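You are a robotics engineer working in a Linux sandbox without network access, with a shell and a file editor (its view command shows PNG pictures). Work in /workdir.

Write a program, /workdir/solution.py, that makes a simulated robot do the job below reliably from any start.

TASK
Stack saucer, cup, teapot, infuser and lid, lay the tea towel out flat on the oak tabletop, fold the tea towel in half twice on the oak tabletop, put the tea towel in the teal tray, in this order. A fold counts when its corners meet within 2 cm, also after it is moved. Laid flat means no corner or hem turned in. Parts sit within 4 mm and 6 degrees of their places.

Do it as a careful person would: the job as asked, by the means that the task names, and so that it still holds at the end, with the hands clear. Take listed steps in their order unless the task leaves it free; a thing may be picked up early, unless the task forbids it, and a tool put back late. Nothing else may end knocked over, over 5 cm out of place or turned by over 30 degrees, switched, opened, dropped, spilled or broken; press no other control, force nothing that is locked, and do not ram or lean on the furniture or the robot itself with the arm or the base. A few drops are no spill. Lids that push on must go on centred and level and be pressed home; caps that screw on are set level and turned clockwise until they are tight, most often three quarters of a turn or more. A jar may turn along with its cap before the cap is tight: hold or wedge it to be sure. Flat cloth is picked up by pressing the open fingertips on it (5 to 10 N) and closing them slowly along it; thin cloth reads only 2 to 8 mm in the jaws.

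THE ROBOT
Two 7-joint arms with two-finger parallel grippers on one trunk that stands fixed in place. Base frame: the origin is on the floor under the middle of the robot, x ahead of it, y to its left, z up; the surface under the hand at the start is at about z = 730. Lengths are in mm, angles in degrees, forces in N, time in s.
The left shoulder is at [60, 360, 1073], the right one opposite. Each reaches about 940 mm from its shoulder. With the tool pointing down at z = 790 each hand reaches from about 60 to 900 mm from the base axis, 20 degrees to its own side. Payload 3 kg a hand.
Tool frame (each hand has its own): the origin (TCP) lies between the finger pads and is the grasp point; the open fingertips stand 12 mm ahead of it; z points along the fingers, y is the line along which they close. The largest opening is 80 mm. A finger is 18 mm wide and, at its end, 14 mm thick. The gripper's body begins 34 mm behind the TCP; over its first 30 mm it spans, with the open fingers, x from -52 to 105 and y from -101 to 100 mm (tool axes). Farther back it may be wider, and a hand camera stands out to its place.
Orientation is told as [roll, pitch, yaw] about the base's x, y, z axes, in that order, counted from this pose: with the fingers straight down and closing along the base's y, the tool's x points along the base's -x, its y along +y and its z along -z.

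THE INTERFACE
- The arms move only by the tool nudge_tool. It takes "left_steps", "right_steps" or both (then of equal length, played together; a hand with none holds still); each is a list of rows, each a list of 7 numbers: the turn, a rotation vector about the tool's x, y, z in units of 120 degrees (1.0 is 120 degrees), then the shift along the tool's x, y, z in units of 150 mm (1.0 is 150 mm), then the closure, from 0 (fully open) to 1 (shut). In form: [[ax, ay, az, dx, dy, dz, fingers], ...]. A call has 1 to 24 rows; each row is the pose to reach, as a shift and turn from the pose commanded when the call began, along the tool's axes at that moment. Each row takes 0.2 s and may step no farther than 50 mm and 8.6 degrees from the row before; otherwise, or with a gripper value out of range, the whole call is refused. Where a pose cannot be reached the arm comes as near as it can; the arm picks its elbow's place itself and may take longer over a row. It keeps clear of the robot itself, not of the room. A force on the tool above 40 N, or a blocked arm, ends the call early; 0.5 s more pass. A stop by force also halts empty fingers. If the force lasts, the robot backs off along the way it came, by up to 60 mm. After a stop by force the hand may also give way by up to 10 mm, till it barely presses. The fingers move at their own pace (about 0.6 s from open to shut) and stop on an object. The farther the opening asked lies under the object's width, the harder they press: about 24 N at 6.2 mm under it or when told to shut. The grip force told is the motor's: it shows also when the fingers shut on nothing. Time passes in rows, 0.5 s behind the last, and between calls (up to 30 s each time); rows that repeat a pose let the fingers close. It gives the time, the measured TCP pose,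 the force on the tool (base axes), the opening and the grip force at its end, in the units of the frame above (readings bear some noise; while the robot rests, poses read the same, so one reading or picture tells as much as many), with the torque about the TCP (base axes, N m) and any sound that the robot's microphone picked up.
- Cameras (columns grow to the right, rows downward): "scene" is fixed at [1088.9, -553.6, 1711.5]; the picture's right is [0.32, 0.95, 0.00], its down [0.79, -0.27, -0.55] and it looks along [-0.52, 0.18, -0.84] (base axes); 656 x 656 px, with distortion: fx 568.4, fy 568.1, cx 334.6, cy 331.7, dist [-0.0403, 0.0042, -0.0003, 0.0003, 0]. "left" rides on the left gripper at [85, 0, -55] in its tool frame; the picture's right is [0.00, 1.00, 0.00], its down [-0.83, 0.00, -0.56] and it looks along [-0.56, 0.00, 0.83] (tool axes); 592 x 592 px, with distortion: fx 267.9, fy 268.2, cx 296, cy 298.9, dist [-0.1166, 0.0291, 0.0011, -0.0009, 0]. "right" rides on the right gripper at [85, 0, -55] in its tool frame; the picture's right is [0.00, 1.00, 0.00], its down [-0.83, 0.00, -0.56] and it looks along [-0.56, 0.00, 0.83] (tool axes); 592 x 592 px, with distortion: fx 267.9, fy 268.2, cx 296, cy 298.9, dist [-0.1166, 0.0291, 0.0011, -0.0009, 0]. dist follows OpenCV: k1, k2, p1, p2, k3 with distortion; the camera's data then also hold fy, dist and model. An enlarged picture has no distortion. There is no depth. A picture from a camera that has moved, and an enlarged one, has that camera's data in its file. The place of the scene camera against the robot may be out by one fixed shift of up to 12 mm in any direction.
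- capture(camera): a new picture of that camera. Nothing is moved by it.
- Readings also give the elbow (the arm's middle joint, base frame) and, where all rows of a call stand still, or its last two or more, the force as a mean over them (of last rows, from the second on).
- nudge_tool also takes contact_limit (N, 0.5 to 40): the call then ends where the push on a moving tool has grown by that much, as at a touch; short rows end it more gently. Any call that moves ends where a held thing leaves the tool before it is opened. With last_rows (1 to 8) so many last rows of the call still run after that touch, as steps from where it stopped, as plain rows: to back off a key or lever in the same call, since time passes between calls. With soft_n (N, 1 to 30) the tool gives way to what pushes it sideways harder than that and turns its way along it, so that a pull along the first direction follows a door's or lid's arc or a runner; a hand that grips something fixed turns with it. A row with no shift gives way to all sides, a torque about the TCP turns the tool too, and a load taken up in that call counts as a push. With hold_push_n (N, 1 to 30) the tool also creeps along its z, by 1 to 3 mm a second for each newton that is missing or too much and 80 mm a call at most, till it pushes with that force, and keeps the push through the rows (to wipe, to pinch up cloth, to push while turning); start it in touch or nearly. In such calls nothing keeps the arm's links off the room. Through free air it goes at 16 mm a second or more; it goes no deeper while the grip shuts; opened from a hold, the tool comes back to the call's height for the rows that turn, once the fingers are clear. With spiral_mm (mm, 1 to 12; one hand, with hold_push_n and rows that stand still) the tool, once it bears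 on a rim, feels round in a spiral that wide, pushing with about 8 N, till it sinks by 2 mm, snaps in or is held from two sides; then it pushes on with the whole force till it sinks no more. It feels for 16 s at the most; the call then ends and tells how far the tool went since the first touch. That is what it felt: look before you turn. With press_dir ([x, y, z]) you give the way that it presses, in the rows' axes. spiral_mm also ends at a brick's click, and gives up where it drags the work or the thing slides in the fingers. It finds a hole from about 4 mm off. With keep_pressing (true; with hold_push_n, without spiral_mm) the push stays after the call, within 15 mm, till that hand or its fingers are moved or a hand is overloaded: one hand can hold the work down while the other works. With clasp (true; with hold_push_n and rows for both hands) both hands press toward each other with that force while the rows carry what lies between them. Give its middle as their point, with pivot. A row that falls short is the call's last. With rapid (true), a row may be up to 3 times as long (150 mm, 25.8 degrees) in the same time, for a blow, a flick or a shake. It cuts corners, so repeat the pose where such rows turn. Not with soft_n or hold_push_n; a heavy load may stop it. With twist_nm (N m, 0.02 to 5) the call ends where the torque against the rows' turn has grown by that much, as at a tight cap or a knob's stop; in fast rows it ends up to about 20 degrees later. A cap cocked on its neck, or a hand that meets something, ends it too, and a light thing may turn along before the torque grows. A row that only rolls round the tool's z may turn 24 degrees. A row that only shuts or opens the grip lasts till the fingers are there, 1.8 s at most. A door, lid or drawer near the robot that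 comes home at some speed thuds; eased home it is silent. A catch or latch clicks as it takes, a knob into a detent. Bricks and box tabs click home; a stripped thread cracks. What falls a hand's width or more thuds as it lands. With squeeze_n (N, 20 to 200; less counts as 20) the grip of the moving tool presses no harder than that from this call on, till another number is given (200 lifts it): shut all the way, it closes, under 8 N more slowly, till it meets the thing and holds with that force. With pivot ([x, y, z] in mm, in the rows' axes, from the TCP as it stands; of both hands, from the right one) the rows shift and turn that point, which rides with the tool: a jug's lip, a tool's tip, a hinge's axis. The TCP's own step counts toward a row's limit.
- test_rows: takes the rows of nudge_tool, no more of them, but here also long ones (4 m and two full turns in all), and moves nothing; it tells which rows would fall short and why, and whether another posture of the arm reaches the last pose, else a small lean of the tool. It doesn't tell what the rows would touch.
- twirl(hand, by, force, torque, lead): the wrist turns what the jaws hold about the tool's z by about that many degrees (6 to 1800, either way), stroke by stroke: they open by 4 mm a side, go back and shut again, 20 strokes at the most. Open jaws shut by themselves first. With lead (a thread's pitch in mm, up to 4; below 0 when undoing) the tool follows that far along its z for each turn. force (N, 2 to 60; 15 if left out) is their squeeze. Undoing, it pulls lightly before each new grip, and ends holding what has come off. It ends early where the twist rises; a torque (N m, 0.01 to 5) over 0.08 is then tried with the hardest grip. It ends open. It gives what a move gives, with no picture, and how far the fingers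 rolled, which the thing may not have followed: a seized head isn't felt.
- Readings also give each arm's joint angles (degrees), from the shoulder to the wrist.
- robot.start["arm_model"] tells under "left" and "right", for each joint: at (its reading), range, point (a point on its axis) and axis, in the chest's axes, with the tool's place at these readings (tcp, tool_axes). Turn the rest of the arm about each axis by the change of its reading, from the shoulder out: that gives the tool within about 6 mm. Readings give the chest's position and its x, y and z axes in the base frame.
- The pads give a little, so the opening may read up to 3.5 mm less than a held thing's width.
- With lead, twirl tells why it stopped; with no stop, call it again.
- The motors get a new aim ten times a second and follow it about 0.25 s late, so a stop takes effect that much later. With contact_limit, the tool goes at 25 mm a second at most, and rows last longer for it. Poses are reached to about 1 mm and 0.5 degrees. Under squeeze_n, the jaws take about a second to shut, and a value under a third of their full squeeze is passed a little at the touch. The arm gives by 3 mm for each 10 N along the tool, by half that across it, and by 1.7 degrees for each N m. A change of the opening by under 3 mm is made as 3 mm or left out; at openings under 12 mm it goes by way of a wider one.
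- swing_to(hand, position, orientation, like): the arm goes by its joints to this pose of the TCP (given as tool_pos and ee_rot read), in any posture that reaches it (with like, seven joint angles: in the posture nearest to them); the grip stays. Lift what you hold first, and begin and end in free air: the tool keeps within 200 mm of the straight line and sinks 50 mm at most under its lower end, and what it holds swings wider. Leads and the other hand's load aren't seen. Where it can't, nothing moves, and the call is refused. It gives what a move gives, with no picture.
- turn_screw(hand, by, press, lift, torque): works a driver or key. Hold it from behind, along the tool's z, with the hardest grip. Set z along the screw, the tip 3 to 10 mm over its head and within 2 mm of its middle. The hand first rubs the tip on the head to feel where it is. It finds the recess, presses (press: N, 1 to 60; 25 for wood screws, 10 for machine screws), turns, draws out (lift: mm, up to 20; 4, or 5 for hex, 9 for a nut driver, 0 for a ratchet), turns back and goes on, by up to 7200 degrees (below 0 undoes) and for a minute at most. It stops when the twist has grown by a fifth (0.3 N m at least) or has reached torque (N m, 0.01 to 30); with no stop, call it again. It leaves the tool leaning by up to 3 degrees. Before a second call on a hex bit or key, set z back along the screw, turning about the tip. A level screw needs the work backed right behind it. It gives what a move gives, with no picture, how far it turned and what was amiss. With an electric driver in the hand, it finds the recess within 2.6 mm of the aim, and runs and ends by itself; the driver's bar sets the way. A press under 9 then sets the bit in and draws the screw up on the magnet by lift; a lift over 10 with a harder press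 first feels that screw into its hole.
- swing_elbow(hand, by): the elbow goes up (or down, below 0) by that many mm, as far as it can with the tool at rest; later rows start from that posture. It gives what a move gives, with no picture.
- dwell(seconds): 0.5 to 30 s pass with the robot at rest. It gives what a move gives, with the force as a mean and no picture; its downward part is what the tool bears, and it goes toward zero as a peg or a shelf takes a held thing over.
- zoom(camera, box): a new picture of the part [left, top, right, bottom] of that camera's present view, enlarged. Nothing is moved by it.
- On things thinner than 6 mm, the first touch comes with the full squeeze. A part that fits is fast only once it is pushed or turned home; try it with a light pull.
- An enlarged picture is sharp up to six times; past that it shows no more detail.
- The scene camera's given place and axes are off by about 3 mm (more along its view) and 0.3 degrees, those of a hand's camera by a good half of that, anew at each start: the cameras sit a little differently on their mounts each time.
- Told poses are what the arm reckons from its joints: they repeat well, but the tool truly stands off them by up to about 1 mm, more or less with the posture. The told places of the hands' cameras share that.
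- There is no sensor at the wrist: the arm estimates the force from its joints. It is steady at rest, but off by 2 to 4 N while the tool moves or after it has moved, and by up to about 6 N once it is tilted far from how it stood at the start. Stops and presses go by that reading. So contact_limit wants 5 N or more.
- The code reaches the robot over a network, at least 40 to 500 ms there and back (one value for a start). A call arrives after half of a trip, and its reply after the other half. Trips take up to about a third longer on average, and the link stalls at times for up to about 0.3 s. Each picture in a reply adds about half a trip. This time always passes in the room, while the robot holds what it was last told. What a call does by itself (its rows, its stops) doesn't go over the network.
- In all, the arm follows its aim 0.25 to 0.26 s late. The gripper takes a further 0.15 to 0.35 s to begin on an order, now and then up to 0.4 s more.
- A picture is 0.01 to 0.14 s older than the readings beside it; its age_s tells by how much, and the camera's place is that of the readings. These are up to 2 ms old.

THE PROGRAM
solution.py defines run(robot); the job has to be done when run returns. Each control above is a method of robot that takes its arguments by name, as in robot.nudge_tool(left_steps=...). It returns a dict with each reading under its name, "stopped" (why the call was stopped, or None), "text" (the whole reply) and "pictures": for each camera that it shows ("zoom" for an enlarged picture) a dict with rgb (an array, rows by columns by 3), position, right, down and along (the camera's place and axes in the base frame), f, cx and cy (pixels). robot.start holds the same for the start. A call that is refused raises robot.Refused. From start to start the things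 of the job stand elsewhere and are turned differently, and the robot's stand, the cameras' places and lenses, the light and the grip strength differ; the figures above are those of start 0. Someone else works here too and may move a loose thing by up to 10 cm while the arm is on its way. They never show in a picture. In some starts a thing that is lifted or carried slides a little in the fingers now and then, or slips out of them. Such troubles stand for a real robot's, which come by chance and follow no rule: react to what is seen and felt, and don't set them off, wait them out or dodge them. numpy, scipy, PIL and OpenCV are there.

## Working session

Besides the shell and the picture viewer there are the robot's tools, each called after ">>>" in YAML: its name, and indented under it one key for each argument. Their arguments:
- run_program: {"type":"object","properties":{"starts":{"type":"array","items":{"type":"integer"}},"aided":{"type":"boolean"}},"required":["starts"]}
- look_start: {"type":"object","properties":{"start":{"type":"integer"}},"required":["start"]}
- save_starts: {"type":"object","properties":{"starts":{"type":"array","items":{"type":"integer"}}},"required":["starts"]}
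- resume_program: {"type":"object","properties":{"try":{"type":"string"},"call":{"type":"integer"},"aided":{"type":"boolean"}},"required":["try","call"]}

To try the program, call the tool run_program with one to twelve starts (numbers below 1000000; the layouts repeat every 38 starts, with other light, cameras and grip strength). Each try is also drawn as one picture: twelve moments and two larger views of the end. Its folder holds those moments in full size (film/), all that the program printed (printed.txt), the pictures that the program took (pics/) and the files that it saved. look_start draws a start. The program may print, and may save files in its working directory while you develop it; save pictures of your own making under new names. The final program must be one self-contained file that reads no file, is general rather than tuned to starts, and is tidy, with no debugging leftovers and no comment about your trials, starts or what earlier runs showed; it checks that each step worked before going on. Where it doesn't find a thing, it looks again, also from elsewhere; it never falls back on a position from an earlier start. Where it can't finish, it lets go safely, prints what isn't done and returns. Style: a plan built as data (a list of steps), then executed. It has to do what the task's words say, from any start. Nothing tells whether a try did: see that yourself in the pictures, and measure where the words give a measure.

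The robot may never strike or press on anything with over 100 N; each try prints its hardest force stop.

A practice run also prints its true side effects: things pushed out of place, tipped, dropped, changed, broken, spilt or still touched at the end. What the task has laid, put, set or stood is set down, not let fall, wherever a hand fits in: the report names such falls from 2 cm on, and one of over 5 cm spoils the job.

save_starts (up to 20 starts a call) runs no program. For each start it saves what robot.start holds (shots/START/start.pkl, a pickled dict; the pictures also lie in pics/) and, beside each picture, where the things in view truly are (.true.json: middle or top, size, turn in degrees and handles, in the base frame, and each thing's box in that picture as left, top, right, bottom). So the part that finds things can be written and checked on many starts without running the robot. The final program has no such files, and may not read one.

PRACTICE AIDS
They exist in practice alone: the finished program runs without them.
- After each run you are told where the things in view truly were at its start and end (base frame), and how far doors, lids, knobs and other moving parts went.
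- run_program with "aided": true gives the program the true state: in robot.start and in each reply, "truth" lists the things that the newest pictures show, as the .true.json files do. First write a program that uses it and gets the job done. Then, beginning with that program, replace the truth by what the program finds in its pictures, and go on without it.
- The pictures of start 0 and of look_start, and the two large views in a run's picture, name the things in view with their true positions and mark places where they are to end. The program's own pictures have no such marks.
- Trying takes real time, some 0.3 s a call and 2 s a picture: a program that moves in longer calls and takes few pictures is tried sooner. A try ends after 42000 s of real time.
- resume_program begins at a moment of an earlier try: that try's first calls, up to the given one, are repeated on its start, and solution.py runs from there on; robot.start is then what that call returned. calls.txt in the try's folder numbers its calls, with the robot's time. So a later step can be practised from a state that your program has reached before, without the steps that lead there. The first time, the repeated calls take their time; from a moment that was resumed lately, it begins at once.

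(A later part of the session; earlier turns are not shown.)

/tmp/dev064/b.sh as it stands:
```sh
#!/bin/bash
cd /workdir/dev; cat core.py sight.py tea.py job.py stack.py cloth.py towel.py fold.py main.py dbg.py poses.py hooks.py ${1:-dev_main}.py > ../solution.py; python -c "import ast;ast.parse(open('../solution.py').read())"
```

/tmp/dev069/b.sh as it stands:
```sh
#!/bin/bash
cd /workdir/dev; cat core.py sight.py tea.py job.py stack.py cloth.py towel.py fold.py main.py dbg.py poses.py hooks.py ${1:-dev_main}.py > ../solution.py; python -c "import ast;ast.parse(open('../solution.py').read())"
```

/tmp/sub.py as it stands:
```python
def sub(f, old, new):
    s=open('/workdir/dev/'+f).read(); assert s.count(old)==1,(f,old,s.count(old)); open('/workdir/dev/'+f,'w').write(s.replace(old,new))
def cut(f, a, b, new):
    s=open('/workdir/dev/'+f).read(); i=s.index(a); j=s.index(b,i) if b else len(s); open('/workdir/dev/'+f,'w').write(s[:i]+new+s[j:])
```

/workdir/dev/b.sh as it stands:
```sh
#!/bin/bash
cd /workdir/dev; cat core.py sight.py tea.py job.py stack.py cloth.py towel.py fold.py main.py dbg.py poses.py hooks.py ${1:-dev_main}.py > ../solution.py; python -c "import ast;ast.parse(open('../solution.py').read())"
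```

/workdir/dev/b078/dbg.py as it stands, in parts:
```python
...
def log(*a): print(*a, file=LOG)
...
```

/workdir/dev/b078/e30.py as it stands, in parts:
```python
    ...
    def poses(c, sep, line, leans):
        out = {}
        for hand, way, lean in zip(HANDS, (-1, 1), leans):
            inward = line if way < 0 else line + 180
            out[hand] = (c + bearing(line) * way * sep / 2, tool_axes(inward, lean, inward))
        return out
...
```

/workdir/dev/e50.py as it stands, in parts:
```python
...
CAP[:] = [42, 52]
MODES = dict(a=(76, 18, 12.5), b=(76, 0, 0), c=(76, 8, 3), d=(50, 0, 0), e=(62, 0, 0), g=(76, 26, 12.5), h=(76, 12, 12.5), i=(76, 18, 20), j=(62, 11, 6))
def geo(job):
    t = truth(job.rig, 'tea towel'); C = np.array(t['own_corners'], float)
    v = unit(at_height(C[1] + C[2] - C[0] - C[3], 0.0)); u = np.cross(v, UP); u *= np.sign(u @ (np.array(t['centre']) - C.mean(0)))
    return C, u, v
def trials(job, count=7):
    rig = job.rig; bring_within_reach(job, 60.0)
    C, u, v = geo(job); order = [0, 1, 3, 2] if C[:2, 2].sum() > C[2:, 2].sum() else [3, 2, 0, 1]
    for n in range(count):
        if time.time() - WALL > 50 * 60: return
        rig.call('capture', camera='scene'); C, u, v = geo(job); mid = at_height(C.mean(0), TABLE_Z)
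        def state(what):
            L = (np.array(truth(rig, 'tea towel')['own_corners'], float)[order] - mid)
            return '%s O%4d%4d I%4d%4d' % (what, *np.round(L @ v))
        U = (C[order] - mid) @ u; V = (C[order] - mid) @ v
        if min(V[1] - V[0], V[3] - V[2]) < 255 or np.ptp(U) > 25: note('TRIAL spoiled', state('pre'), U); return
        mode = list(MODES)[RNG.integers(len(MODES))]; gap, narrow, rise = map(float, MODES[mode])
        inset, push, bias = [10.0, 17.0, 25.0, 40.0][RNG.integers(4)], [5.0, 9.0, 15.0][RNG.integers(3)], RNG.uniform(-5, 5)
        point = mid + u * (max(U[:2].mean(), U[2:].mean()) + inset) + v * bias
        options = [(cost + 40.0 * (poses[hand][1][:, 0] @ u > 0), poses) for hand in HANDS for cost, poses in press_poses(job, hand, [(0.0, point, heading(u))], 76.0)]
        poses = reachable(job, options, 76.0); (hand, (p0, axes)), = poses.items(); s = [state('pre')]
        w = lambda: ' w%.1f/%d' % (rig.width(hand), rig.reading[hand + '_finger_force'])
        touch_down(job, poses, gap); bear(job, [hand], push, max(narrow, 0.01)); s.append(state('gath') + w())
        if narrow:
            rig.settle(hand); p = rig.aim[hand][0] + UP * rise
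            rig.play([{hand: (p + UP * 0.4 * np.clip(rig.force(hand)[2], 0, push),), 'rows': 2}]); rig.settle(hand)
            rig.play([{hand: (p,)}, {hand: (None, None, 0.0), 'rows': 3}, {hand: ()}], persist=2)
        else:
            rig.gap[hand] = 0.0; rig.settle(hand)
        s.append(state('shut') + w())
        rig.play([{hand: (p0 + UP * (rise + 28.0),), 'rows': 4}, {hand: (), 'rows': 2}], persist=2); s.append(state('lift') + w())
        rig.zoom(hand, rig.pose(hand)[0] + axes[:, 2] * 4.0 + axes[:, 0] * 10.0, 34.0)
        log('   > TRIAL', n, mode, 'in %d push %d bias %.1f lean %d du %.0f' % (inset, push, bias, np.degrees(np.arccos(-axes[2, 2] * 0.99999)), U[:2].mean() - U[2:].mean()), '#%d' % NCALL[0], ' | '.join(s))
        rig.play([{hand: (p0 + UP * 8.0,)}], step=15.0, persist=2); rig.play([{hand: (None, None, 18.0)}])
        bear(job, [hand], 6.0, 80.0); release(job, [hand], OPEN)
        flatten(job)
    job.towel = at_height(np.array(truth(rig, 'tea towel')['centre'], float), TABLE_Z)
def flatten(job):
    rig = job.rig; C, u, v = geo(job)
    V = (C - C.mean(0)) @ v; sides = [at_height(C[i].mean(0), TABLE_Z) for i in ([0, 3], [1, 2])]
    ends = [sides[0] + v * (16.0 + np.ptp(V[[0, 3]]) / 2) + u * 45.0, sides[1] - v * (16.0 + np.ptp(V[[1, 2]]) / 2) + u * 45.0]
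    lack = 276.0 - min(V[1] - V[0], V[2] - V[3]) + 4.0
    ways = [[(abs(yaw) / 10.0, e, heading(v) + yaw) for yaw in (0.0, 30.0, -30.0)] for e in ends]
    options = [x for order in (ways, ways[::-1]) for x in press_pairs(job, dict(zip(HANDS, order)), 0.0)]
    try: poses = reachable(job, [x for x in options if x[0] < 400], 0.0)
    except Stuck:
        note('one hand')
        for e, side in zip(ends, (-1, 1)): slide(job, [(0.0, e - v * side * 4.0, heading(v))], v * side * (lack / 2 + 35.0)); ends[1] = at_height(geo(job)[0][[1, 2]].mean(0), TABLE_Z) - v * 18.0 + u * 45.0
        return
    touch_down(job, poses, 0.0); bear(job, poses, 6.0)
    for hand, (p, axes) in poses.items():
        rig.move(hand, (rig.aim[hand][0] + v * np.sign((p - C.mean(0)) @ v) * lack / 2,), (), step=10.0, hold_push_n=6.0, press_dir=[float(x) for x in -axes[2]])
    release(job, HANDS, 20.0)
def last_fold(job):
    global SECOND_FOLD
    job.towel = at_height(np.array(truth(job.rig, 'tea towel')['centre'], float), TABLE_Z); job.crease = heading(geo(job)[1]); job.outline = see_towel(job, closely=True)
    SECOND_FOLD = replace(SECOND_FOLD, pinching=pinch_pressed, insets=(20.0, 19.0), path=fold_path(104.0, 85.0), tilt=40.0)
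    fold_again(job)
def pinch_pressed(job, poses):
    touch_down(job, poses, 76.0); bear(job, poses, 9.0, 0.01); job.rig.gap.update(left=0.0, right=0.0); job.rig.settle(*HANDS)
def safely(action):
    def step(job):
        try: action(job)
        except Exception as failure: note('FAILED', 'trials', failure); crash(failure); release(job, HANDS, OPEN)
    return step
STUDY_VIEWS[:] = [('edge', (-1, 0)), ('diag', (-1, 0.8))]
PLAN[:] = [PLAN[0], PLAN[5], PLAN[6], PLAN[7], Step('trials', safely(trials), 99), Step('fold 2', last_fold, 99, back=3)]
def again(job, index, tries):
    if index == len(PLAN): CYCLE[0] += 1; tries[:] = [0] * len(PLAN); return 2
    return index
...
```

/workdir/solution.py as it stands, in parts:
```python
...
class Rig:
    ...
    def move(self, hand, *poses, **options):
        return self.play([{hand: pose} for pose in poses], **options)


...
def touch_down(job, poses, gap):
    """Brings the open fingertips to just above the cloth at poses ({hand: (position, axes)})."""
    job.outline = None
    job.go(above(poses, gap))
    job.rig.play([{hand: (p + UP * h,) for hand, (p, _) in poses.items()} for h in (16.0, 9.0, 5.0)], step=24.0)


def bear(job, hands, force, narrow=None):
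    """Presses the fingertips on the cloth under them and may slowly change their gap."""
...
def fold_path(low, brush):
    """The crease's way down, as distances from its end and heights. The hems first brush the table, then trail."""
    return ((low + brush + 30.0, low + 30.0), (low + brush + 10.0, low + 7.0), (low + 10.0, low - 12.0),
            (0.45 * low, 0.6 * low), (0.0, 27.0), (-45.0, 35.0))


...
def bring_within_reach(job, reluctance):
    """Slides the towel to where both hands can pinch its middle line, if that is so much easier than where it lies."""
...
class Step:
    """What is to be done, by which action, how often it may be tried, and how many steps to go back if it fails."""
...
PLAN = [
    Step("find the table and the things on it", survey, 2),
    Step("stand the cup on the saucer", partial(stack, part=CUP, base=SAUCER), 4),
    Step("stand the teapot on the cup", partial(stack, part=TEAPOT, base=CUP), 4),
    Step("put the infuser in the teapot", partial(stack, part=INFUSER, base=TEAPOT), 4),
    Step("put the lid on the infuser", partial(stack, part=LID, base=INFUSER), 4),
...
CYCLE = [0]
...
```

View /workdir/view/a.png

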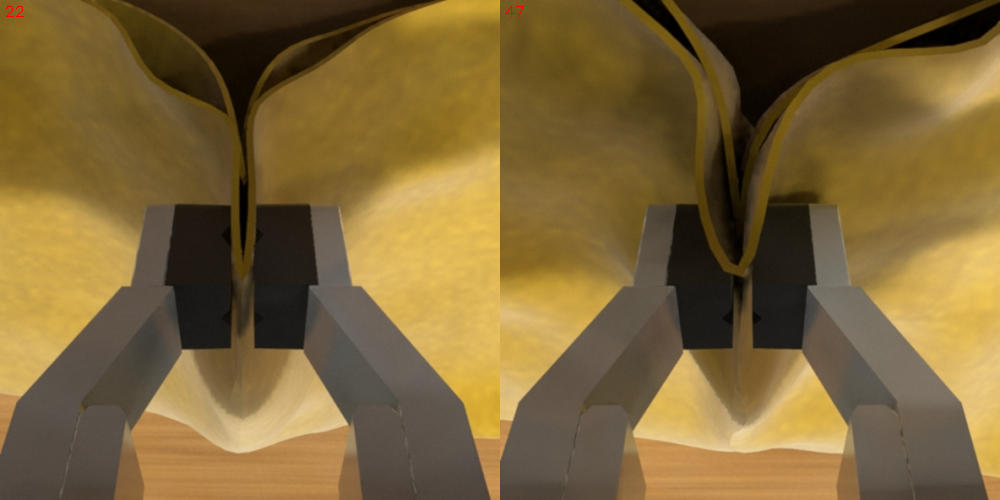

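```bash
cd /workdir; python - <<'E'
import sys; sys.path.insert(0,'/tmp')
from sub import *
f='dev/e50.py'
s=open(f).read()
s=s.replace("MODES = dict(a=(76, 18, 12.5), b=(76, 0, 0), c=(76, 8, 3), d=(50, 0, 0), e=(62, 0, 0), g=(76, 26, 12.5), h=(76, 12, 12.5), i=(76, 18, 20), j=(62, 11, 6))","MODES = dict(a=(76, 18, 10), b=(76, 0, 0), c=(70, 9, 3), d=(46, 0, 0), e=(62, 0, 0))")
s=s.replace("[10.0, 17.0, 25.0, 40.0]","[15.0, 24.0, 33.0, 44.0]").replace("(rise + 28.0),), 'rows': 4}","(rise + 52.0),), 'rows': 5}")
s=s.replace("""    lack = 276.0 - min(V[1] - V[0], V[2] - V[3]) + 4.0
""","""    O, I = ([0, 1], [3, 2]) if TOP[0] == 0 else ([3, 2], [0, 1]); spanO, spanI = V[O[1]] - V[O[0]], V[I[1]] - V[I[0]]
    lack = 275.0 - spanO; slip = -1 if V[O[0]] - V[I[0]] > V[I[1]] - V[O[1]] else 1; first = max(275.0 - max(spanO, spanI), 0.0) / 2
""")
s=s.replace("""    for hand, (p, axes) in poses.items():
        rig.move(hand, (rig.aim[hand][0] + v * np.sign((p - C.mean(0)) @ v) * lack / 2,), (), step=10.0, hold_push_n=6.0, press_dir=[float(x) for x in -axes[2]])
""","""    for hand, (p, axes) in sorted(poses.items(), key=lambda x: slip * (x[1][0] @ v)):
        side = np.sign((p - C.mean(0)) @ v)
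        rig.move(hand, (rig.aim[hand][0] + v * side * (lack - first if side == slip else first),), (), (), step=12.0, hold_push_n=5.0 if side == slip else 13.0, press_dir=[float(x) for x in -axes[2]])
""")
s=s.replace("else [3, 2, 0, 1]\n","else [3, 2, 0, 1]; TOP[0] = order[0]\n").replace("def geo(job):","TOP = [0]\ndef geo(job):")
s=s.replace("if min(V[1] - V[0], V[3] - V[2]) < 255 or np.ptp(U) > 25:","if min(V[1] - V[0], V[3] - V[2]) < 252 or np.ptp(U) > 25 or max(abs(V[0] - V[2]), abs(V[1] - V[3])) > 22:")
s=s.replace("def trials(job, count=7):","def trials(job, count=6):")
# the real fold first in every other cycle, so that some are made on an untouched towel
s=s.replace("    rig = job.rig; bring_within_reach(job, 60.0)\n","    rig = job.rig\n    if CYCLE[0] % 2: return\n    bring_within_reach(job, 60.0)\n")
s=s.replace("insets=(20.0, 19.0)","insets=(32.0, 19.0)").replace("touch_down(job, poses, 76.0); bear(job, poses, 9.0, 0.01)","touch_down(job, poses, 62.0); bear(job, poses, 9.0, 0.01)").replace("fold_path(104.0, 85.0)","fold_path(110.0, 85.0)")
s=s.replace("PLAN[:] = [PLAN[0], PLAN[5], PLAN[6], PLAN[7], Step('trials', safely(trials), 99), Step('fold 2', last_fold, 99, back=3)]","""def counted(job):
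    try: last_fold(job)
    finally: CYCLE[0] += 1
PLAN[:] = [PLAN[0], PLAN[5], replace(PLAN[6], tries=99), replace(PLAN[7], tries=99), Step('trials', safely(trials), 99), Step('fold 2', counted, 99, back=3)]""").replace("if index == len(PLAN): CYCLE[0] += 1; tries","if index == len(PLAN): tries")
open(f,'w').write(s)
E
bash dev/b.sh e50; python -c "
G={'__name__':'x'}; exec(compile(open('/workdir/solution.py').read(),'s','exec'),G)"
```

```text
(no output)
```

>>> run_program:
  starts: [649,652,653,655,658,661,662,665,667,670,674,681]
  aided: true

```text
start 649: the program ran to its end; ended at 959 s after 528 calls; force stops 0; side effects: none; picture: runs/086_start649/film.png
truly, at the start (base frame, mm): blue-rimmed saucer middle [435.0, 180.0, 741.0], turned -90.0 degrees; wide teacup middle [570.0, 180.0, 759.0], turned 90.0 degrees; little teapot middle [658.0, 257.0, 770.0], turned -90.0 degrees; tea infuser middle [505.0, 303.0, 758.0], turned -90.0 degrees; teapot lid middle [418.0, 303.0, 748.0], turned -90.0 degrees; tea towel middle [617.0, -49.0, 748.0], its own corners [[552.0, -31.0, 731.0], [529.0, -118.0, 742.0], [539.0, -50.0, 770.0], [708.0, 47.0, 731.0]], 29% lying open; oak tabletop top [611.0, -50.0, 730.0], turned -90.0 degrees; basket top [537.0, -345.0, 734.0], turned -93.0 degrees; wooden tea tray middle [540.0, 228.0, 737.0], turned -90.0 degrees; teal tray middle [537.0, -345.0, 747.0], turned -93.0 degrees
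truly, at the end (base frame, mm): blue-rimmed saucer middle [435.0, 180.0, 741.0], turned -90.0 degrees; wide teacup middle [581.0, 236.0, 759.0], turned 89.0 degrees; little teapot middle [665.0, 264.0, 770.0], turned -95.0 degrees; tea infuser middle [505.0, 303.0, 758.0], turned -90.0 degrees; teapot lid middle [418.0, 303.0, 748.0], turned -90.0 degrees; tea towel middle [594.0, -77.0, 733.0], its own corners [[513.0, -224.0, 731.0], [505.0, 53.0, 732.0], [499.0, 64.0, 731.0], [499.0, -211.0, 731.0]], 50% lying open; oak tabletop top [611.0, -50.0, 730.0], turned -90.0 degrees; basket top [537.0, -345.0, 734.0], turned -93.0 degrees
truly, parts that move: coffee mill drawer slides from 0 (shut) to 70 (open) mm: -0 at the start, -0 to -0 on the way, -0 at the end
Not done: lay the tea towel out flat
Not done: fold the tea towel in half
Not done: trials
Not done: fold 2

start 652: the program ran to its end; ended at 1020 s after 571 calls; force stops 0; side effects: none; picture: runs/086_start652/film.png
truly, at the start (base frame, mm): blue-rimmed saucer middle [434.0, 172.0, 741.0], turned -89.0 degrees; wide teacup middle [569.0, 175.0, 759.0], turned 91.0 degrees; little teapot middle [655.0, 253.0, 770.0], turned -89.0 degrees; tea infuser middle [501.0, 297.0, 758.0], turned -89.0 degrees; teapot lid middle [414.0, 295.0, 748.0], turned -89.0 degrees; tea towel middle [521.0, -57.0, 752.0], its own corners [[472.0, -55.0, 740.0], [448.0, -132.0, 733.0], [526.0, -87.0, 789.0], [573.0, 68.0, 731.0]], 25% lying open; oak tabletop top [611.0, -50.0, 730.0], turned -90.0 degrees; basket top [524.0, -345.0, 734.0], turned -85.0 degrees; teal tray middle [524.0, -345.0, 747.0], turned -85.0 degrees; wooden tea tray middle [538.0, 223.0, 737.0], turned -89.0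 degrees; cover board middle [790.0, -288.0, 607.0], turned -90.0 degrees
truly, at the end (base frame, mm): blue-rimmed saucer middle [434.0, 172.0, 741.0], turned -89.0 degrees; wide teacup middle [569.0, 175.0, 759.0], turned 91.0 degrees; little teapot middle [655.0, 253.0, 770.0], turned -89.0 degrees; tea infuser middle [501.0, 297.0, 758.0], turned -89.0 degrees; teapot lid middle [414.0, 295.0, 748.0], turned -89.0 degrees; tea towel middle [630.0, -110.0, 741.0], its own corners [[503.0, -118.0, 733.0], [579.0, -119.0, 731.0], [613.0, -238.0, 731.0], [608.0, -229.0, 736.0]], 31% lying open; oak tabletop top [611.0, -50.0, 730.0], turned -90.0 degrees; basket top [524.0, -345.0, 734.0], turned -85.0 degrees
truly, parts that move: coffee mill drawer slides from 0 (shut) to 70 (open) mm: -0 at the start, -0 to -0 on the way, -0 at the end; coffee mill crank turns from 0 (shut) to 360 (open) degrees: -0 at the start, -0 to -0 on the way, -0 at the end
Not done: lay the tea towel out flat
Not done: fold the tea towel in half
Not done: trials
Not done: fold 2

start 653: the program ran to its end; ended at 975 s after 559 calls; force stops 0; side effects: none; picture: runs/086_start653/film.png
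truly, at the start (base frame, mm): blue-rimmed saucer middle [485.0, 230.0, 741.0], turned -90.0 degrees; wide teacup middle [620.0, 230.0, 759.0], turned 90.0 degrees; little teapot middle [708.0, 306.0, 770.0], turned -90.0 degrees; tea infuser middle [555.0, 353.0, 758.0], turned -90.0 degrees; teapot lid middle [468.0, 353.0, 748.0], turned -90.0 degrees; tea towel middle [563.0, -14.0, 751.0], its own corners [[523.0, -12.0, 731.0], [498.0, -100.0, 731.0], [528.0, -78.0, 798.0], [597.0, 124.0, 731.0]], 25% lying open; oak tabletop top [661.0, 0.0, 730.0], turned -90.0 degrees; basket top [622.0, -304.0, 734.0], turned -93.0 degrees; teal tray middle [622.0, -304.0, 747.0], turned -93.0 degrees; wooden tea tray middle [590.0, 278.0, 737.0], turned -90.0 degrees
truly, at the end (base frame, mm): blue-rimmed saucer middle [485.0, 230.0, 741.0], turned -90.0 degrees; wide teacup middle [620.0, 230.0, 759.0], turned 90.0 degrees; little teapot middle [708.0, 306.0, 770.0], turned -90.0 degrees; tea infuser middle [555.0, 353.0, 758.0], turned -90.0 degrees; teapot lid middle [468.0, 353.0, 748.0], turned -90.0 degrees; tea towel middle [608.0, -26.0, 747.0], its own corners [[514.0, 3.0, 748.0], [576.0, 12.0, 731.0], [671.0, 7.0, 734.0], [685.0, -61.0, 731.0]], 25% lying open; oak tabletop top [661.0, 0.0, 730.0], turned -90.0 degrees; basket top [622.0, -304.0, 734.0], turned -93.0 degrees
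truly, parts that move: coffee mill drawer slides from 0 (shut) to 70 (open) mm: -0 at the start, -0 to -0 on the way, -0 at the end; coffee mill crank turns from 0 (shut) to 360 (open) degrees: -0 at the start, -0 to -0 on the way, -0 at the end
Not done: lay the tea towel out flat
Not done: fold the tea towel in half
Not done: trials
Not done: fold 2

start 655: the program ran to its end; ended at 1092 s after 508 calls; force stops 0; side effects: none; picture: runs/086_start655/film.png
truly, at the start (base frame, mm): blue-rimmed saucer middle [392.0, 81.0, 741.0], turned -45.0 degrees; wide teacup middle [488.0, 177.0, 759.0], turned 135.0 degrees; little teapot middle [496.0, 293.0, 770.0], turned -45.0 degrees; tea infuser middle [355.0, 218.0, 758.0], turned -45.0 degrees; teapot lid middle [293.0, 156.0, 748.0], turned -45.0 degrees; tea towel middle [660.0, 25.0, 748.0], its own corners [[592.0, -4.0, 736.0], [619.0, -82.0, 735.0], [700.0, -25.0, 761.0], [654.0, 120.0, 731.0]], 24% lying open; oak tabletop top [680.0, 43.0, 730.0], turned -45.0 degrees; basket top [825.0, -234.0, 734.0], turned -44.0 degrees; wooden tea tray middle [433.0, 190.0, 737.0], turned -45.0 degrees; teal tray middle [825.0, -234.0, 747.0], turned -44.0 degrees; coffee mill middle [792.0, 537.0, 982.0], turned 45.0 degrees; coffee mill drawer middle [811.0, 518.0, 944.0], slid to -0.0 (shut 0.0, open 70.0)
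truly, at the end (base frame, mm): blue-rimmed saucer middle [392.0, 81.0, 741.0], turned -45.0 degrees; wide teacup middle [488.0, 177.0, 759.0], turned 135.0 degrees; little teapot middle [496.0, 293.0, 770.0], turned -45.0 degrees; tea infuser middle [355.0, 218.0, 758.0], turned -45.0 degrees; teapot lid middle [293.0, 156.0, 748.0], turned -45.0 degrees; tea towel middle [633.0, -40.0, 733.0], its own corners [[466.0, -10.0, 736.0], [665.0, -199.0, 740.0], [673.0, -201.0, 731.0], [473.0, -14.0, 731.0]], 48% lying open; oak tabletop top [680.0, 43.0, 730.0], turned -45.0 degrees; basket top [825.0, -234.0, 734.0], turned -44.0 degrees
truly, parts that move: coffee mill drawer slides from 0 (shut) to 70 (open) mm: -0 at the start, -0 to -0 on the way, -0 at the end
Not done: lay the tea towel out flat
Not done: fold the tea towel in half
Not done: trials
Not done: fold 2

start 658: the program ran to its end; ended at 878 s after 437 calls; force stops 0; side effects: none; picture: runs/086_start658/film.png
truly, at the start (base frame, mm): blue-rimmed saucer middle [392.0, 152.0, 741.0], turned -45.0 degrees; wide teacup middle [488.0, 248.0, 759.0], turned 135.0 degrees; little teapot middle [496.0, 364.0, 770.0], turned -45.0 degrees; tea infuser middle [355.0, 288.0, 758.0], turned -45.0 degrees; teapot lid middle [293.0, 227.0, 748.0], turned -45.0 degrees; tea towel middle [610.0, 62.0, 748.0], its own corners [[541.0, 33.0, 731.0], [546.0, -38.0, 731.0], [641.0, -14.0, 759.0], [624.0, 179.0, 752.0]], 24% lying open; oak tabletop top [680.0, 114.0, 730.0], turned -45.0 degrees; basket top [817.0, -166.0, 734.0], turned -47.0 degrees; teal tray middle [817.0, -166.0, 747.0], turned -47.0 degrees; coffee mill middle [792.0, 608.0, 982.0], turned 45.0 degrees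; coffee mill drawer middle [811.0, 589.0, 944.0], slid to -0.0 (shut 0.0, open 70.0); pepper mill middle [594.0, 750.0, 960.0], turned 45.0 degrees; wooden tea tray middle [433.0, 260.0, 737.0], turned -45.0 degrees; coffee mill crank middle [833.0, 649.0, 1088.0], turned to -0.0 degrees (shut 0.0, open 360.0)
truly, at the end (base frame, mm): blue-rimmed saucer middle [392.0, 152.0, 741.0], turned -45.0 degrees; wide teacup middle [488.0, 248.0, 759.0], turned 135.0 degrees; little teapot middle [496.0, 364.0, 770.0], turned -45.0 degrees; tea infuser middle [355.0, 288.0, 758.0], turned -45.0 degrees; teapot lid middle [293.0, 227.0, 748.0], turned -45.0 degrees; tea towel middle [518.0, -23.0, 736.0], its own corners [[520.0, 85.0, 733.0], [512.0, 84.0, 731.0], [475.0, 94.0, 733.0], [510.0, 85.0, 734.0]], 28% lying open; oak tabletop top [680.0, 114.0, 730.0], turned -45.0 degrees; basket top [817.0, -166.0, 734.0], turned -47.0 degrees; pepper mill middle [594.0, 750.0, 960.0], turned 45.0 degrees
truly, parts that move: coffee mill drawer slides from 0 (shut) to 70 (open) mm: -0 at the start, -0 to -0 on the way, -0 at the end; coffee mill crank turns from 0 (shut) to 360 (open) degrees: -0 at the start, -0 to -0 on the way, -0 at the end
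Not done: lay the tea towel out flat
Not done: fold the tea towel in half
Not done: trials
Not done: fold 2

start 661: the program ran to its end; ended at 899 s after 515 calls; force stops 0; side effects: none; picture: runs/086_start661/film.png
truly, at the start (base frame, mm): blue-rimmed saucer middle [414.0, 166.0, 741.0], turned -92.0 degrees; wide teacup middle [549.0, 160.0, 759.0], turned 88.0 degrees; little teapot middle [740.0, 212.0, 769.0], turned 54.0 degrees; tea infuser middle [489.0, 286.0, 758.0], turned -92.0 degrees; teapot lid middle [402.0, 289.0, 748.0], turned -92.0 degrees; tea towel middle [527.0, -35.0, 750.0], its own corners [[473.0, -10.0, 731.0], [429.0, -97.0, 744.0], [514.0, -85.0, 774.0], [612.0, 63.0, 731.0]], 26% lying open; oak tabletop top [611.0, -50.0, 730.0], turned -90.0 degrees; basket top [533.0, -353.0, 734.0], turned -93.0 degrees; wooden tea tray middle [521.0, 209.0, 737.0], turned -92.0 degrees; teal tray middle [533.0, -353.0, 747.0], turned -93.0 degrees; coffee mill middle [1040.0, 220.0, 982.0], turned 0.0 degrees; coffee mill drawer middle [1040.0, 193.0, 944.0], slid to -0.0 (shut 0.0, open 70.0); pepper mill middle [1000.0, 460.0, 960.0], turned 0.0 degrees
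truly, at the end (base frame, mm): blue-rimmed saucer middle [414.0, 166.0, 741.0], turned -92.0 degrees; wide teacup middle [549.0, 160.0, 759.0], turned 88.0 degrees; little teapot middle [740.0, 212.0, 769.0], turned 54.0 degrees; tea infuser middle [489.0, 286.0, 758.0], turned -92.0 degrees; teapot lid middle [402.0, 289.0, 748.0], turned -92.0 degrees; tea towel middle [548.0, -95.0, 733.0], its own corners [[460.0, -236.0, 731.0], [459.0, 42.0, 731.0], [455.0, 45.0, 732.0], [458.0, -224.0, 750.0]], 47% lying open; oak tabletop top [611.0, -50.0, 730.0], turned -90.0 degrees; basket top [533.0, -353.0, 734.0], turned -93.0 degrees
truly, parts that move: coffee mill drawer slides from 0 (shut) to 70 (open) mm: -0 at the start, -0 to -0 on the way, -0 at the end; coffee mill crank turns from 0 (shut) to 360 (open) degrees: -0 at the start, -0 to -0 on the way, -0 at the end
Not done: lay the tea towel out flat
Not done: fold the tea towel in half
Not done: trials
Not done: fold 2

start 662: the program ran to its end; ended at 902 s after 509 calls; force stops 0; side effects: none; picture: runs/086_start662/film.png
truly, at the start (base frame, mm): blue-rimmed saucer middle [433.0, 173.0, 741.0], turned -89.0 degrees; wide teacup middle [568.0, 176.0, 759.0], turned 91.0 degrees; little teapot middle [655.0, 254.0, 770.0], turned -89.0 degrees; tea infuser middle [501.0, 297.0, 758.0], turned -89.0 degrees; teapot lid middle [414.0, 296.0, 748.0], turned -89.0 degrees; tea towel middle [540.0, -55.0, 748.0], its own corners [[500.0, -52.0, 731.0], [454.0, -126.0, 738.0], [534.0, -114.0, 786.0], [596.0, 95.0, 744.0]], 25% lying open; oak tabletop top [611.0, -50.0, 730.0], turned -90.0 degrees; basket top [519.0, -351.0, 734.0], turned -90.0 degrees; teal tray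 middle [519.0, -351.0, 747.0], turned -90.0 degrees; wooden tea tray middle [537.0, 223.0, 737.0], turned -89.0 degrees; pepper mill middle [1000.0, 460.0, 960.0], turned 0.0 degrees; coffee mill middle [1040.0, 220.0, 982.0], turned 0.0 degrees
truly, at the end (base frame, mm): blue-rimmed saucer middle [433.0, 173.0, 741.0], turned -89.0 degrees; wide teacup middle [568.0, 176.0, 759.0], turned 91.0 degrees; little teapot middle [655.0, 254.0, 770.0], turned -89.0 degrees; tea infuser middle [501.0, 297.0, 758.0], turned -89.0 degrees; teapot lid middle [414.0, 296.0, 748.0], turned -89.0 degrees; tea towel middle [557.0, -35.0, 749.0], its own corners [[625.0, -94.0, 731.0], [558.0, 14.0, 731.0], [629.0, 47.0, 731.0], [567.0, -117.0, 732.0]], 20% lying open; oak tabletop top [611.0, -50.0, 730.0], turned -90.0 degrees; basket top [519.0, -351.0, 734.0], turned -90.0 degrees
truly, parts that move: coffee mill drawer slides from 0 (shut) to 70 (open) mm: -0 at the start, -0 to -0 on the way, -0 at the end
Not done: lay the tea towel out flat
Not done: fold the tea towel in half
Not done: trials
Not done: fold 2

start 665: the program ran to its end; ended at 1085 s after 570 calls; force stops 0; side effects: none; picture: runs/086_start665/film.png
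truly, at the start (base frame, mm): blue-rimmed saucer middle [437.0, 164.0, 741.0], turned -87.0 degrees; wide teacup middle [572.0, 172.0, 759.0], turned 93.0 degrees; little teapot middle [655.0, 253.0, 770.0], turned -87.0 degrees; tea infuser middle [499.0, 291.0, 758.0], turned -87.0 degrees; teapot lid middle [413.0, 285.0, 748.0], turned -87.0 degrees; tea towel middle [628.0, -46.0, 749.0], its own corners [[557.0, -26.0, 731.0], [539.0, -110.0, 731.0], [588.0, -102.0, 775.0], [679.0, 67.0, 731.0]], 23% lying open; oak tabletop top [611.0, -50.0, 730.0], turned -90.0 degrees; basket top [524.0, -347.0, 734.0], turned -95.0 degrees; teal tray middle [524.0, -347.0, 747.0], turned -95.0 degrees; wooden tea tray middle [539.0, 218.0, 737.0], turned -87.0 degrees; pepper mill middle [1000.0, 460.0, 960.0], turned 0.0 degrees
truly, at the end (base frame, mm): blue-rimmed saucer middle [437.0, 164.0, 741.0], turned -87.0 degrees; wide teacup middle [572.0, 172.0, 759.0], turned 93.0 degrees; little teapot middle [655.0, 253.0, 770.0], turned -87.0 degrees; tea infuser middle [499.0, 291.0, 758.0], turned -87.0 degrees; teapot lid middle [413.0, 285.0, 748.0], turned -87.0 degrees; tea towel middle [560.0, -87.0, 745.0], its own corners [[657.0, -175.0, 733.0], [546.0, 15.0, 731.0], [410.0, -72.0, 731.0], [583.0, -99.0, 734.0]], 25% lying open; oak tabletop top [611.0, -50.0, 730.0], turned -90.0 degrees; basket top [524.0, -347.0, 734.0], turned -95.0 degrees
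truly, parts that move: coffee mill drawer slides from 0 (shut) to 70 (open) mm: -0 at the start, -0 to -0 on the way, -0 at the end; coffee mill crank turns from 0 (shut) to 360 (open) degrees: -0 at the start, -0 to -0 on the way, -0 at the end
Not done: lay the tea towel out flat
Not done: fold the tea towel in half
Not done: trials
Not done: fold 2

start 667: the program ran to its end; ended at 939 s after 475 calls; force stops 0; side effects: none; picture: runs/086_start667/film.png
truly, at the start (base frame, mm): blue-rimmed saucer middle [435.0, 180.0, 741.0], turned -90.0 degrees; wide teacup middle [570.0, 180.0, 759.0], turned 90.0 degrees; little teapot middle [658.0, 257.0, 770.0], turned -90.0 degrees; tea infuser middle [505.0, 303.0, 758.0], turned -90.0 degrees; teapot lid middle [418.0, 303.0, 748.0], turned -90.0 degrees; tea towel middle [569.0, -36.0, 750.0], its own corners [[496.0, -20.0, 731.0], [472.0, -94.0, 744.0], [553.0, -103.0, 754.0], [636.0, 62.0, 731.0]], 22% lying open; oak tabletop top [611.0, -50.0, 730.0], turned -90.0 degrees; basket top [521.0, -358.0, 734.0], turned -92.0 degrees; wooden tea tray middle [540.0, 228.0, 737.0], turned -90.0 degrees; teal tray middle [521.0, -358.0, 747.0], turned -92.0 degrees
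truly, at the end (base frame, mm): blue-rimmed saucer middle [435.0, 180.0, 741.0], turned -90.0 degrees; wide teacup middle [570.0, 180.0, 759.0], turned 90.0 degrees; little teapot middle [658.0, 257.0, 770.0], turned -90.0 degrees; tea infuser middle [505.0, 303.0, 758.0], turned -90.0 degrees; teapot lid middle [418.0, 303.0, 748.0], turned -90.0 degrees; tea towel middle [576.0, -40.0, 745.0], its own corners [[474.0, -98.0, 731.0], [492.0, -44.0, 731.0], [583.0, -17.0, 731.0], [678.0, -109.0, 731.0]], 25% lying open; basket top [521.0, -358.0, 734.0], turned -92.0 degrees
truly, parts that move: coffee mill drawer slides from 0 (shut) to 70 (open) mm: -0 at the start, -0 to -0 on the way, -0 at the end; coffee mill crank turns from 0 (shut) to 360 (open) degrees: -0 at the start, -0 to -0 on the way, -0 at the end
Not done: lay the tea towel out flat
Not done: fold the tea towel in half
Not done: trials
Not done: fold 2

start 670: the program ran to its end; ended at 933 s after 558 calls; force stops 0; side effects: none; picture: runs/086_start670/film.png
truly, at the start (base frame, mm): blue-rimmed saucer middle [392.0, 81.0, 741.0], turned -45.0 degrees; wide teacup middle [488.0, 177.0, 759.0], turned 135.0 degrees; little teapot middle [496.0, 293.0, 770.0], turned -45.0 degrees; tea infuser middle [355.0, 218.0, 758.0], turned -45.0 degrees; teapot lid middle [293.0, 156.0, 748.0], turned -45.0 degrees; tea towel middle [683.0, 33.0, 751.0], its own corners [[632.0, 40.0, 736.0], [636.0, -63.0, 750.0], [671.0, -35.0, 774.0], [792.0, 118.0, 731.0]], 24% lying open; oak tabletop top [680.0, 43.0, 730.0], turned -45.0 degrees; basket top [853.0, -209.0, 734.0], turned -43.0 degrees; wooden tea tray middle [433.0, 190.0, 737.0], turned -45.0 degrees; coffee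 mill middle [792.0, 537.0, 982.0], turned 45.0 degrees; coffee mill drawer middle [811.0, 518.0, 944.0], slid to -0.0 (shut 0.0, open 70.0); pepper mill middle [594.0, 679.0, 960.0], turned 45.0 degrees; pepper mill crank middle [619.0, 704.0, 1044.0], turned to 0.0 degrees (shut 0.0, open 360.0); teal tray middle [853.0, -209.0, 747.0], turned -43.0 degrees; coffee mill crank middle [833.0, 578.0, 1088.0], turned to -0.0 degrees (shut 0.0, open 360.0)
truly, at the end (base frame, mm): blue-rimmed saucer middle [392.0, 81.0, 741.0], turned -45.0 degrees; wide teacup middle [488.0, 177.0, 759.0], turned 135.0 degrees; little teapot middle [496.0, 293.0, 770.0], turned -45.0 degrees; tea infuser middle [355.0, 218.0, 758.0], turned -45.0 degrees; teapot lid middle [293.0, 156.0, 748.0], turned -45.0 degrees; tea towel middle [604.0, 8.0, 744.0], its own corners [[649.0, -39.0, 733.0], [603.0, -101.0, 737.0], [706.0, 2.0, 732.0], [606.0, 54.0, 731.0]], 29% lying open; oak tabletop top [680.0, 43.0, 730.0], turned -45.0 degrees; basket top [853.0, -209.0, 734.0], turned -43.0 degrees; pepper mill middle [594.0, 679.0, 960.0], turned 45.0 degrees; pepper mill crank middle [619.0, 704.0, 1044.0], turned to 0.0 degrees (shut 0.0, open 360.0)
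truly, parts that move: coffee mill drawer slides from 0 (shut) to 70 (open) mm: -0 at the start, -0 to -0 on the way, -0 at the end; pepper mill crank turns from 0 (shut) to 360 (open) degrees: 0 at the start, 0 to 0 on the way, 0 at the end; coffee mill crank turns from 0 (shut) to 360 (open) degrees: -0 at the start, -0 to -0 on the way, -0 at the end
Not done: lay the tea towel out flat
Not done: fold the tea towel in half
Not done: trials
Not done: fold 2

start 674: the program ran to its end; ended at 966 s after 561 calls; force stops 0; side effects: none; picture: runs/086_start674/film.png
truly, at the start (base frame, mm): blue-rimmed saucer middle [485.0, 230.0, 741.0], turned -90.0 degrees; wide teacup middle [620.0, 230.0, 759.0], turned 90.0 degrees; little teapot middle [708.0, 307.0, 770.0], turned -90.0 degrees; tea infuser middle [555.0, 353.0, 758.0], turned -90.0 degrees; teapot lid middle [468.0, 353.0, 748.0], turned -90.0 degrees; tea towel middle [666.0, -2.0, 752.0], its own corners [[624.0, 51.0, 731.0], [555.0, 3.0, 731.0], [614.0, -32.0, 779.0], [800.0, -8.0, 769.0]], 21% lying open; oak tabletop top [661.0, 0.0, 730.0], turned -90.0 degrees; basket top [580.0, -306.0, 734.0], turned -93.0 degrees; wooden tea tray middle [590.0, 278.0, 737.0], turned -90.0 degrees; teal tray middle [580.0, -306.0, 747.0], turned -93.0 degrees
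truly, at the end (base frame, mm): blue-rimmed saucer middle [485.0, 230.0, 741.0], turned -90.0 degrees; wide teacup middle [620.0, 230.0, 759.0], turned 90.0 degrees; little teapot middle [708.0, 307.0, 770.0], turned -90.0 degrees; tea infuser middle [555.0, 353.0, 758.0], turned -90.0 degrees; teapot lid middle [468.0, 353.0, 748.0], turned -90.0 degrees; tea towel middle [623.0, -37.0, 733.0], its own corners [[531.0, -176.0, 731.0], [537.0, 97.0, 732.0], [534.0, 104.0, 734.0], [527.0, -171.0, 734.0]], 49% lying open; oak tabletop top [661.0, 0.0, 730.0], turned -90.0 degrees; basket top [580.0, -306.0, 734.0], turned -93.0 degrees
truly, parts that move: coffee mill drawer slides from 0 (shut) to 70 (open) mm: -0 at the start, -0 to -0 on the way, -0 at the end
Not done: lay the tea towel out flat
Not done: fold the tea towel in half
Not done: trials
Not done: fold 2

start 681: the program ran to its end; ended at 860 s after 513 calls; force stops 0; side effects: none; picture: runs/086_start681/film.png
truly, at the start (base frame, mm): blue-rimmed saucer middle [435.0, 180.0, 741.0], turned -90.0 degrees; wide teacup middle [570.0, 180.0, 759.0], turned 90.0 degrees; little teapot middle [658.0, 257.0, 770.0], turned -90.0 degrees; tea infuser middle [505.0, 303.0, 758.0], turned -90.0 degrees; teapot lid middle [418.0, 303.0, 748.0], turned -90.0 degrees; tea towel middle [539.0, -63.0, 753.0], its own corners [[503.0, -17.0, 731.0], [442.0, -68.0, 732.0], [502.0, -127.0, 757.0], [683.0, -43.0, 742.0]], 21% lying open; oak tabletop top [611.0, -50.0, 730.0], turned -90.0 degrees; basket top [560.0, -340.0, 734.0], turned -93.0 degrees; wooden tea tray middle [540.0, 228.0, 737.0], turned -90.0 degrees; teal tray middle [560.0, -340.0, 747.0], turned -93.0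 degrees; lock cover middle [830.0, -228.0, 623.0], turned -90.0 degrees; pepper mill middle [1000.0, 460.0, 960.0], turned 0.0 degrees
truly, at the end (base frame, mm): blue-rimmed saucer middle [435.0, 180.0, 741.0], turned -90.0 degrees; wide teacup middle [570.0, 180.0, 759.0], turned 90.0 degrees; little teapot middle [658.0, 257.0, 770.0], turned -90.0 degrees; tea infuser middle [505.0, 303.0, 758.0], turned -90.0 degrees; teapot lid middle [418.0, 303.0, 748.0], turned -90.0 degrees; tea towel middle [592.0, -71.0, 733.0], its own corners [[502.0, 66.0, 734.0], [503.0, -208.0, 732.0], [501.0, -212.0, 734.0], [497.0, 62.0, 737.0]], 49% lying open; oak tabletop top [611.0, -50.0, 730.0], turned -90.0 degrees; basket top [560.0, -340.0, 734.0], turned -93.0 degrees
truly, parts that move: coffee mill drawer slides from 0 (shut) to 70 (open) mm: -0 at the start, -0 to -0 on the way, -0 at the end; coffee mill crank turns from 0 (shut) to 360 (open) degrees: -0 at the start, -0 to -0 on the way, -0 at the end
Not done: lay the tea towel out flat
Not done: fold the tea towel in half
Not done: trials
Not done: fold 2
```

```bash
cd /workdir; cat > /tmp/tr.py <<'E'
import re,sys,glob,numpy as np
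rows=[]
for f in sorted(glob.glob('/workdir/runs/%s_*/log.txt'%sys.argv[1])):
    for l in open(f):
        m=re.match(r'   > TRIAL (\d) (\w) in (\d+) push (\d+) bias (\S+) lean (\d+) du (\S+) #(\d+) (.*)',l)
        if not m: continue
        st=[]
        for p in m[9].split('|'):
            x=re.search(r'O(.{4})(.{4}) I(.{4})(.{4})(?: w(\S+)/(\d+))?',p); st.append([float(v) if v else 0 for v in x.groups()])
        st=np.array(st); d=lambda k:((st[k,0]-st[k,2])-(st[0,0]-st[0,2]),(st[k,3]-st[k,1])-(st[0,3]-st[0,1]))
        rows.append((m[2],int(m[3]),int(m[4]),'%s n%s #%s bias %s lean %s du %s off %d,%d | gath %3d %3d | shut %3d %3d w%.1f/%d | lift %3d %3d  Ospan %d'%(f[-11:-8],m[1],m[8],m[5],m[6],m[7],st[0,0]-st[0,2],st[0,3]-st[0,1],*d(1),*d(2),st[2,4],st[2,5],*d(3),st[3,1]-st[3,0])))
for r in sorted(rows): print(*r)
E
python /tmp/tr.py 086; grep -c spoiled runs/086*/log.txt | tr '\n' ' '
```

```text
a 15 9 649 n0 #157 bias 0.6 lean 0 du -1 off -1,4 | gath   0   6 | shut   2  13 w7.6/14 | lift   2  34  Ospan 114
a 15 9 652 n3 #232 bias -1.4 lean 0 du -2 off -3,7 | gath   0   1 | shut   1   6 w4.0/38 | lift   2  11  Ospan 123
a 24 5 661 n2 #295 bias -4.8 lean 0 du 1 off -6,1 | gath   0   3 | shut   2  13 w4.4/28 | lift   0  16  Ospan 121
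a 24 9 658 n4 #348 bias -4.2 lean 0 du -6 off 6,-2 | gath   6   4 | shut   8   5 w8.6/18 | lift  14  12  Ospan 141
a 44 9 655 n1 #197 bias 2.0 lean 0 du -5 off 6,0 | gath   7   5 | shut  18  12 w3.0/26 | lift  16  18  Ospan 130
a 44 15 652 n1 #183 bias 4.2 lean 0 du 1 off -9,9 | gath   5   7 | shut  15  15 w3.3/38 | lift  14  19  Ospan 137
b 15 5 658 n2 #295 bias -4.7 lean 0 du 5 off -5,-3 | gath   2   0 | shut   2   0 w5.1/26 | lift   2   1  Ospan 145
b 15 5 658 n5 #374 bias -3.9 lean 0 du -11 off -6,9 | gath  11   9 | shut  11   9 w4.6/6 | lift  17  13  Ospan 135
b 15 9 655 n0 #171 bias -1.1 lean 0 du -1 off -1,3 | gath  13  16 | shut  13  16 w3.8/27 | lift  19  16  Ospan 151
b 15 15 652 n4 #257 bias 4.9 lean 0 du 1 off -1,2 | gath   1  10 | shut   1  10 w8.4/26 | lift   1  14  Ospan 176
b 15 15 670 n0 #156 bias 1.7 lean 0 du 1 off 2,1 | gath   1   0 | shut   1   0 w5.1/16 | lift   1   0  Ospan 151
b 24 5 658 n1 #269 bias -2.2 lean 0 du 5 off -3,-1 | gath   0  -1 | shut   0  -1 w5.1/26 | lift  -1  -1  Ospan 142
b 24 9 655 n3 #248 bias -0.4 lean 0 du -7 off 8,-4 | gath   9   2 | shut   9   2 w12.5/25 | lift  27  25  Ospan 168
c 15 15 670 n4 #257 bias -4.0 lean 0 du -3 off 0,6 | gath   2   0 | shut   6   5 w4.3/23 | lift  10   3  Ospan 141
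c 24 9 653 n0 #319 bias -0.6 lean 0 du 3 off 10,-4 | gath   8   1 | shut  15  21 w3.7/39 | lift  18  13  Ospan 126
c 24 9 655 n2 #224 bias 2.6 lean 0 du -5 off 19,-17 | gath   4   4 | shut   6   8 w9.5/26 | lift  11  13  Ospan 138
c 33 5 649 n2 #207 bias -2.3 lean 0 du -21 off 12,-7 | gath   8   5 | shut  15   8 w3.4/36 | lift  20  18  Ospan 125
c 44 5 667 n4 #274 bias -3.2 lean 0 du -12 off 6,-2 | gath   6   3 | shut   8   3 w11.3/32 | lift  44  30  Ospan 142
c 44 15 670 n2 #207 bias -2.6 lean 0 du -4 off -2,7 | gath   3   5 | shut   5   5 w8.6/25 | lift   6   7  Ospan 148
d 15 5 667 n1 #201 bias -1.6 lean 0 du -11 off 0,4 | gath   5  10 | shut   5  10 w3.6/10 | lift   7  13  Ospan 187
d 24 5 649 n1 #180 bias 4.1 lean 0 du -4 off -21,18 | gath  15  17 | shut  15  17 w2.3/37 | lift  37  49  Ospan 175
d 24 5 661 n1 #268 bias 3.3 lean 0 du 1 off -1,-1 | gath  -1   6 | shut  -1   6 w3.0/27 | lift  -3   5  Ospan 192
d 24 15 661 n0 #244 bias 2.8 lean 0 du -1 off 4,-2 | gath   0   3 | shut   0   3 w6.2/13 | lift  -2   2  Ospan 202
d 24 15 667 n0 #178 bias 1.6 lean 0 du -0 off 4,-2 | gath  11  15 | shut  11  15 w2.4/34 | lift  31  29  Ospan 196
d 24 15 667 n3 #247 bias -3.9 lean 0 du -13 off 7,-1 | gath   1   2 | shut   1   1 w3.6/33 | lift   2   3  Ospan 187
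d 24 15 670 n1 #181 bias -4.2 lean 0 du 2 off 0,-2 | gath   2   3 | shut   2   3 w3.5/5 | lift  21  13  Ospan 216
d 33 15 665 n1 #189 bias 1.9 lean 0 du -12 off -2,6 | gath   5   3 | shut   5   3 w3.3/18 | lift   6   7  Ospan 189
e 15 9 652 n0 #157 bias 1.1 lean 0 du 0 off 3,0 | gath   0  30 | shut   0  30 w4.8/5 | lift  -1  39  Ospan 149
e 15 9 652 n2 #206 bias -2.4 lean 0 du -0 off -7,11 | gath   1  10 | shut   1  10 w4.2/39 | lift   2  11  Ospan 175
e 15 9 653 n1 #342 bias -0.6 lean 0 du -2 off 10,-10 | gath   5   3 | shut   5   3 w12.2/38 | lift  24  19  Ospan 183
e 24 5 658 n0 #243 bias 0.1 lean 0 du 2 off 0,0 | gath   9  -1 | shut   9  -1 w4.1/25 | lift  10  -3  Ospan 149
e 24 5 667 n2 #224 bias 2.3 lean 0 du -10 off 3,0 | gath  14  10 | shut  14  10 w5.0/9 | lift  15  11  Ospan 140
e 24 9 658 n3 #320 bias 2.3 lean 0 du 5 off -12,1 | gath   4   5 | shut   4   5 w13.2/25 | lift  20  28  Ospan 183
e 33 9 665 n2 #212 bias -1.5 lean 0 du -10 off 2,2 | gath   2   8 | shut   2   8 w3.3/45 | lift   3   7  Ospan 179
e 33 15 653 n2 #365 bias 2.9 lean 0 du -12 off 2,4 | gath   4  12 | shut   4  12 w3.6/39 | lift   4  15  Ospan 168
e 33 15 665 n0 #166 bias -4.2 lean 0 du -0 off 1,1 | gath  16  18 | shut  16  18 w2.7/8 | lift  33  35  Ospan 195
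e 44 9 670 n3 #230 bias 2.7 lean 0 du -0 off -1,-3 | gath   3  14 | shut   3  14 w4.7/26 | lift   2  18  Ospan 164
e 44 15 652 n5 #281 bias -2.6 lean 0 du 0 off -2,6 | gath   0   8 | shut  -1   8 w4.4/4 | lift   9   9  Ospan 174
runs/086_start649/log.txt:1 runs/086_start652/log.txt:0 runs/086_start653/log.txt:1 runs/086_start655/log.txt:1 runs/086_start658/log.txt:0 runs/086_start661/log.txt:1 runs/086_start662/log.txt:0 runs/086_start665/log.txt:1 runs/086_start667/log.txt:1 runs/086_start670/log.txt:1 runs/086_start674/log.txt:0 runs/086_start681/log.txt:0 
```

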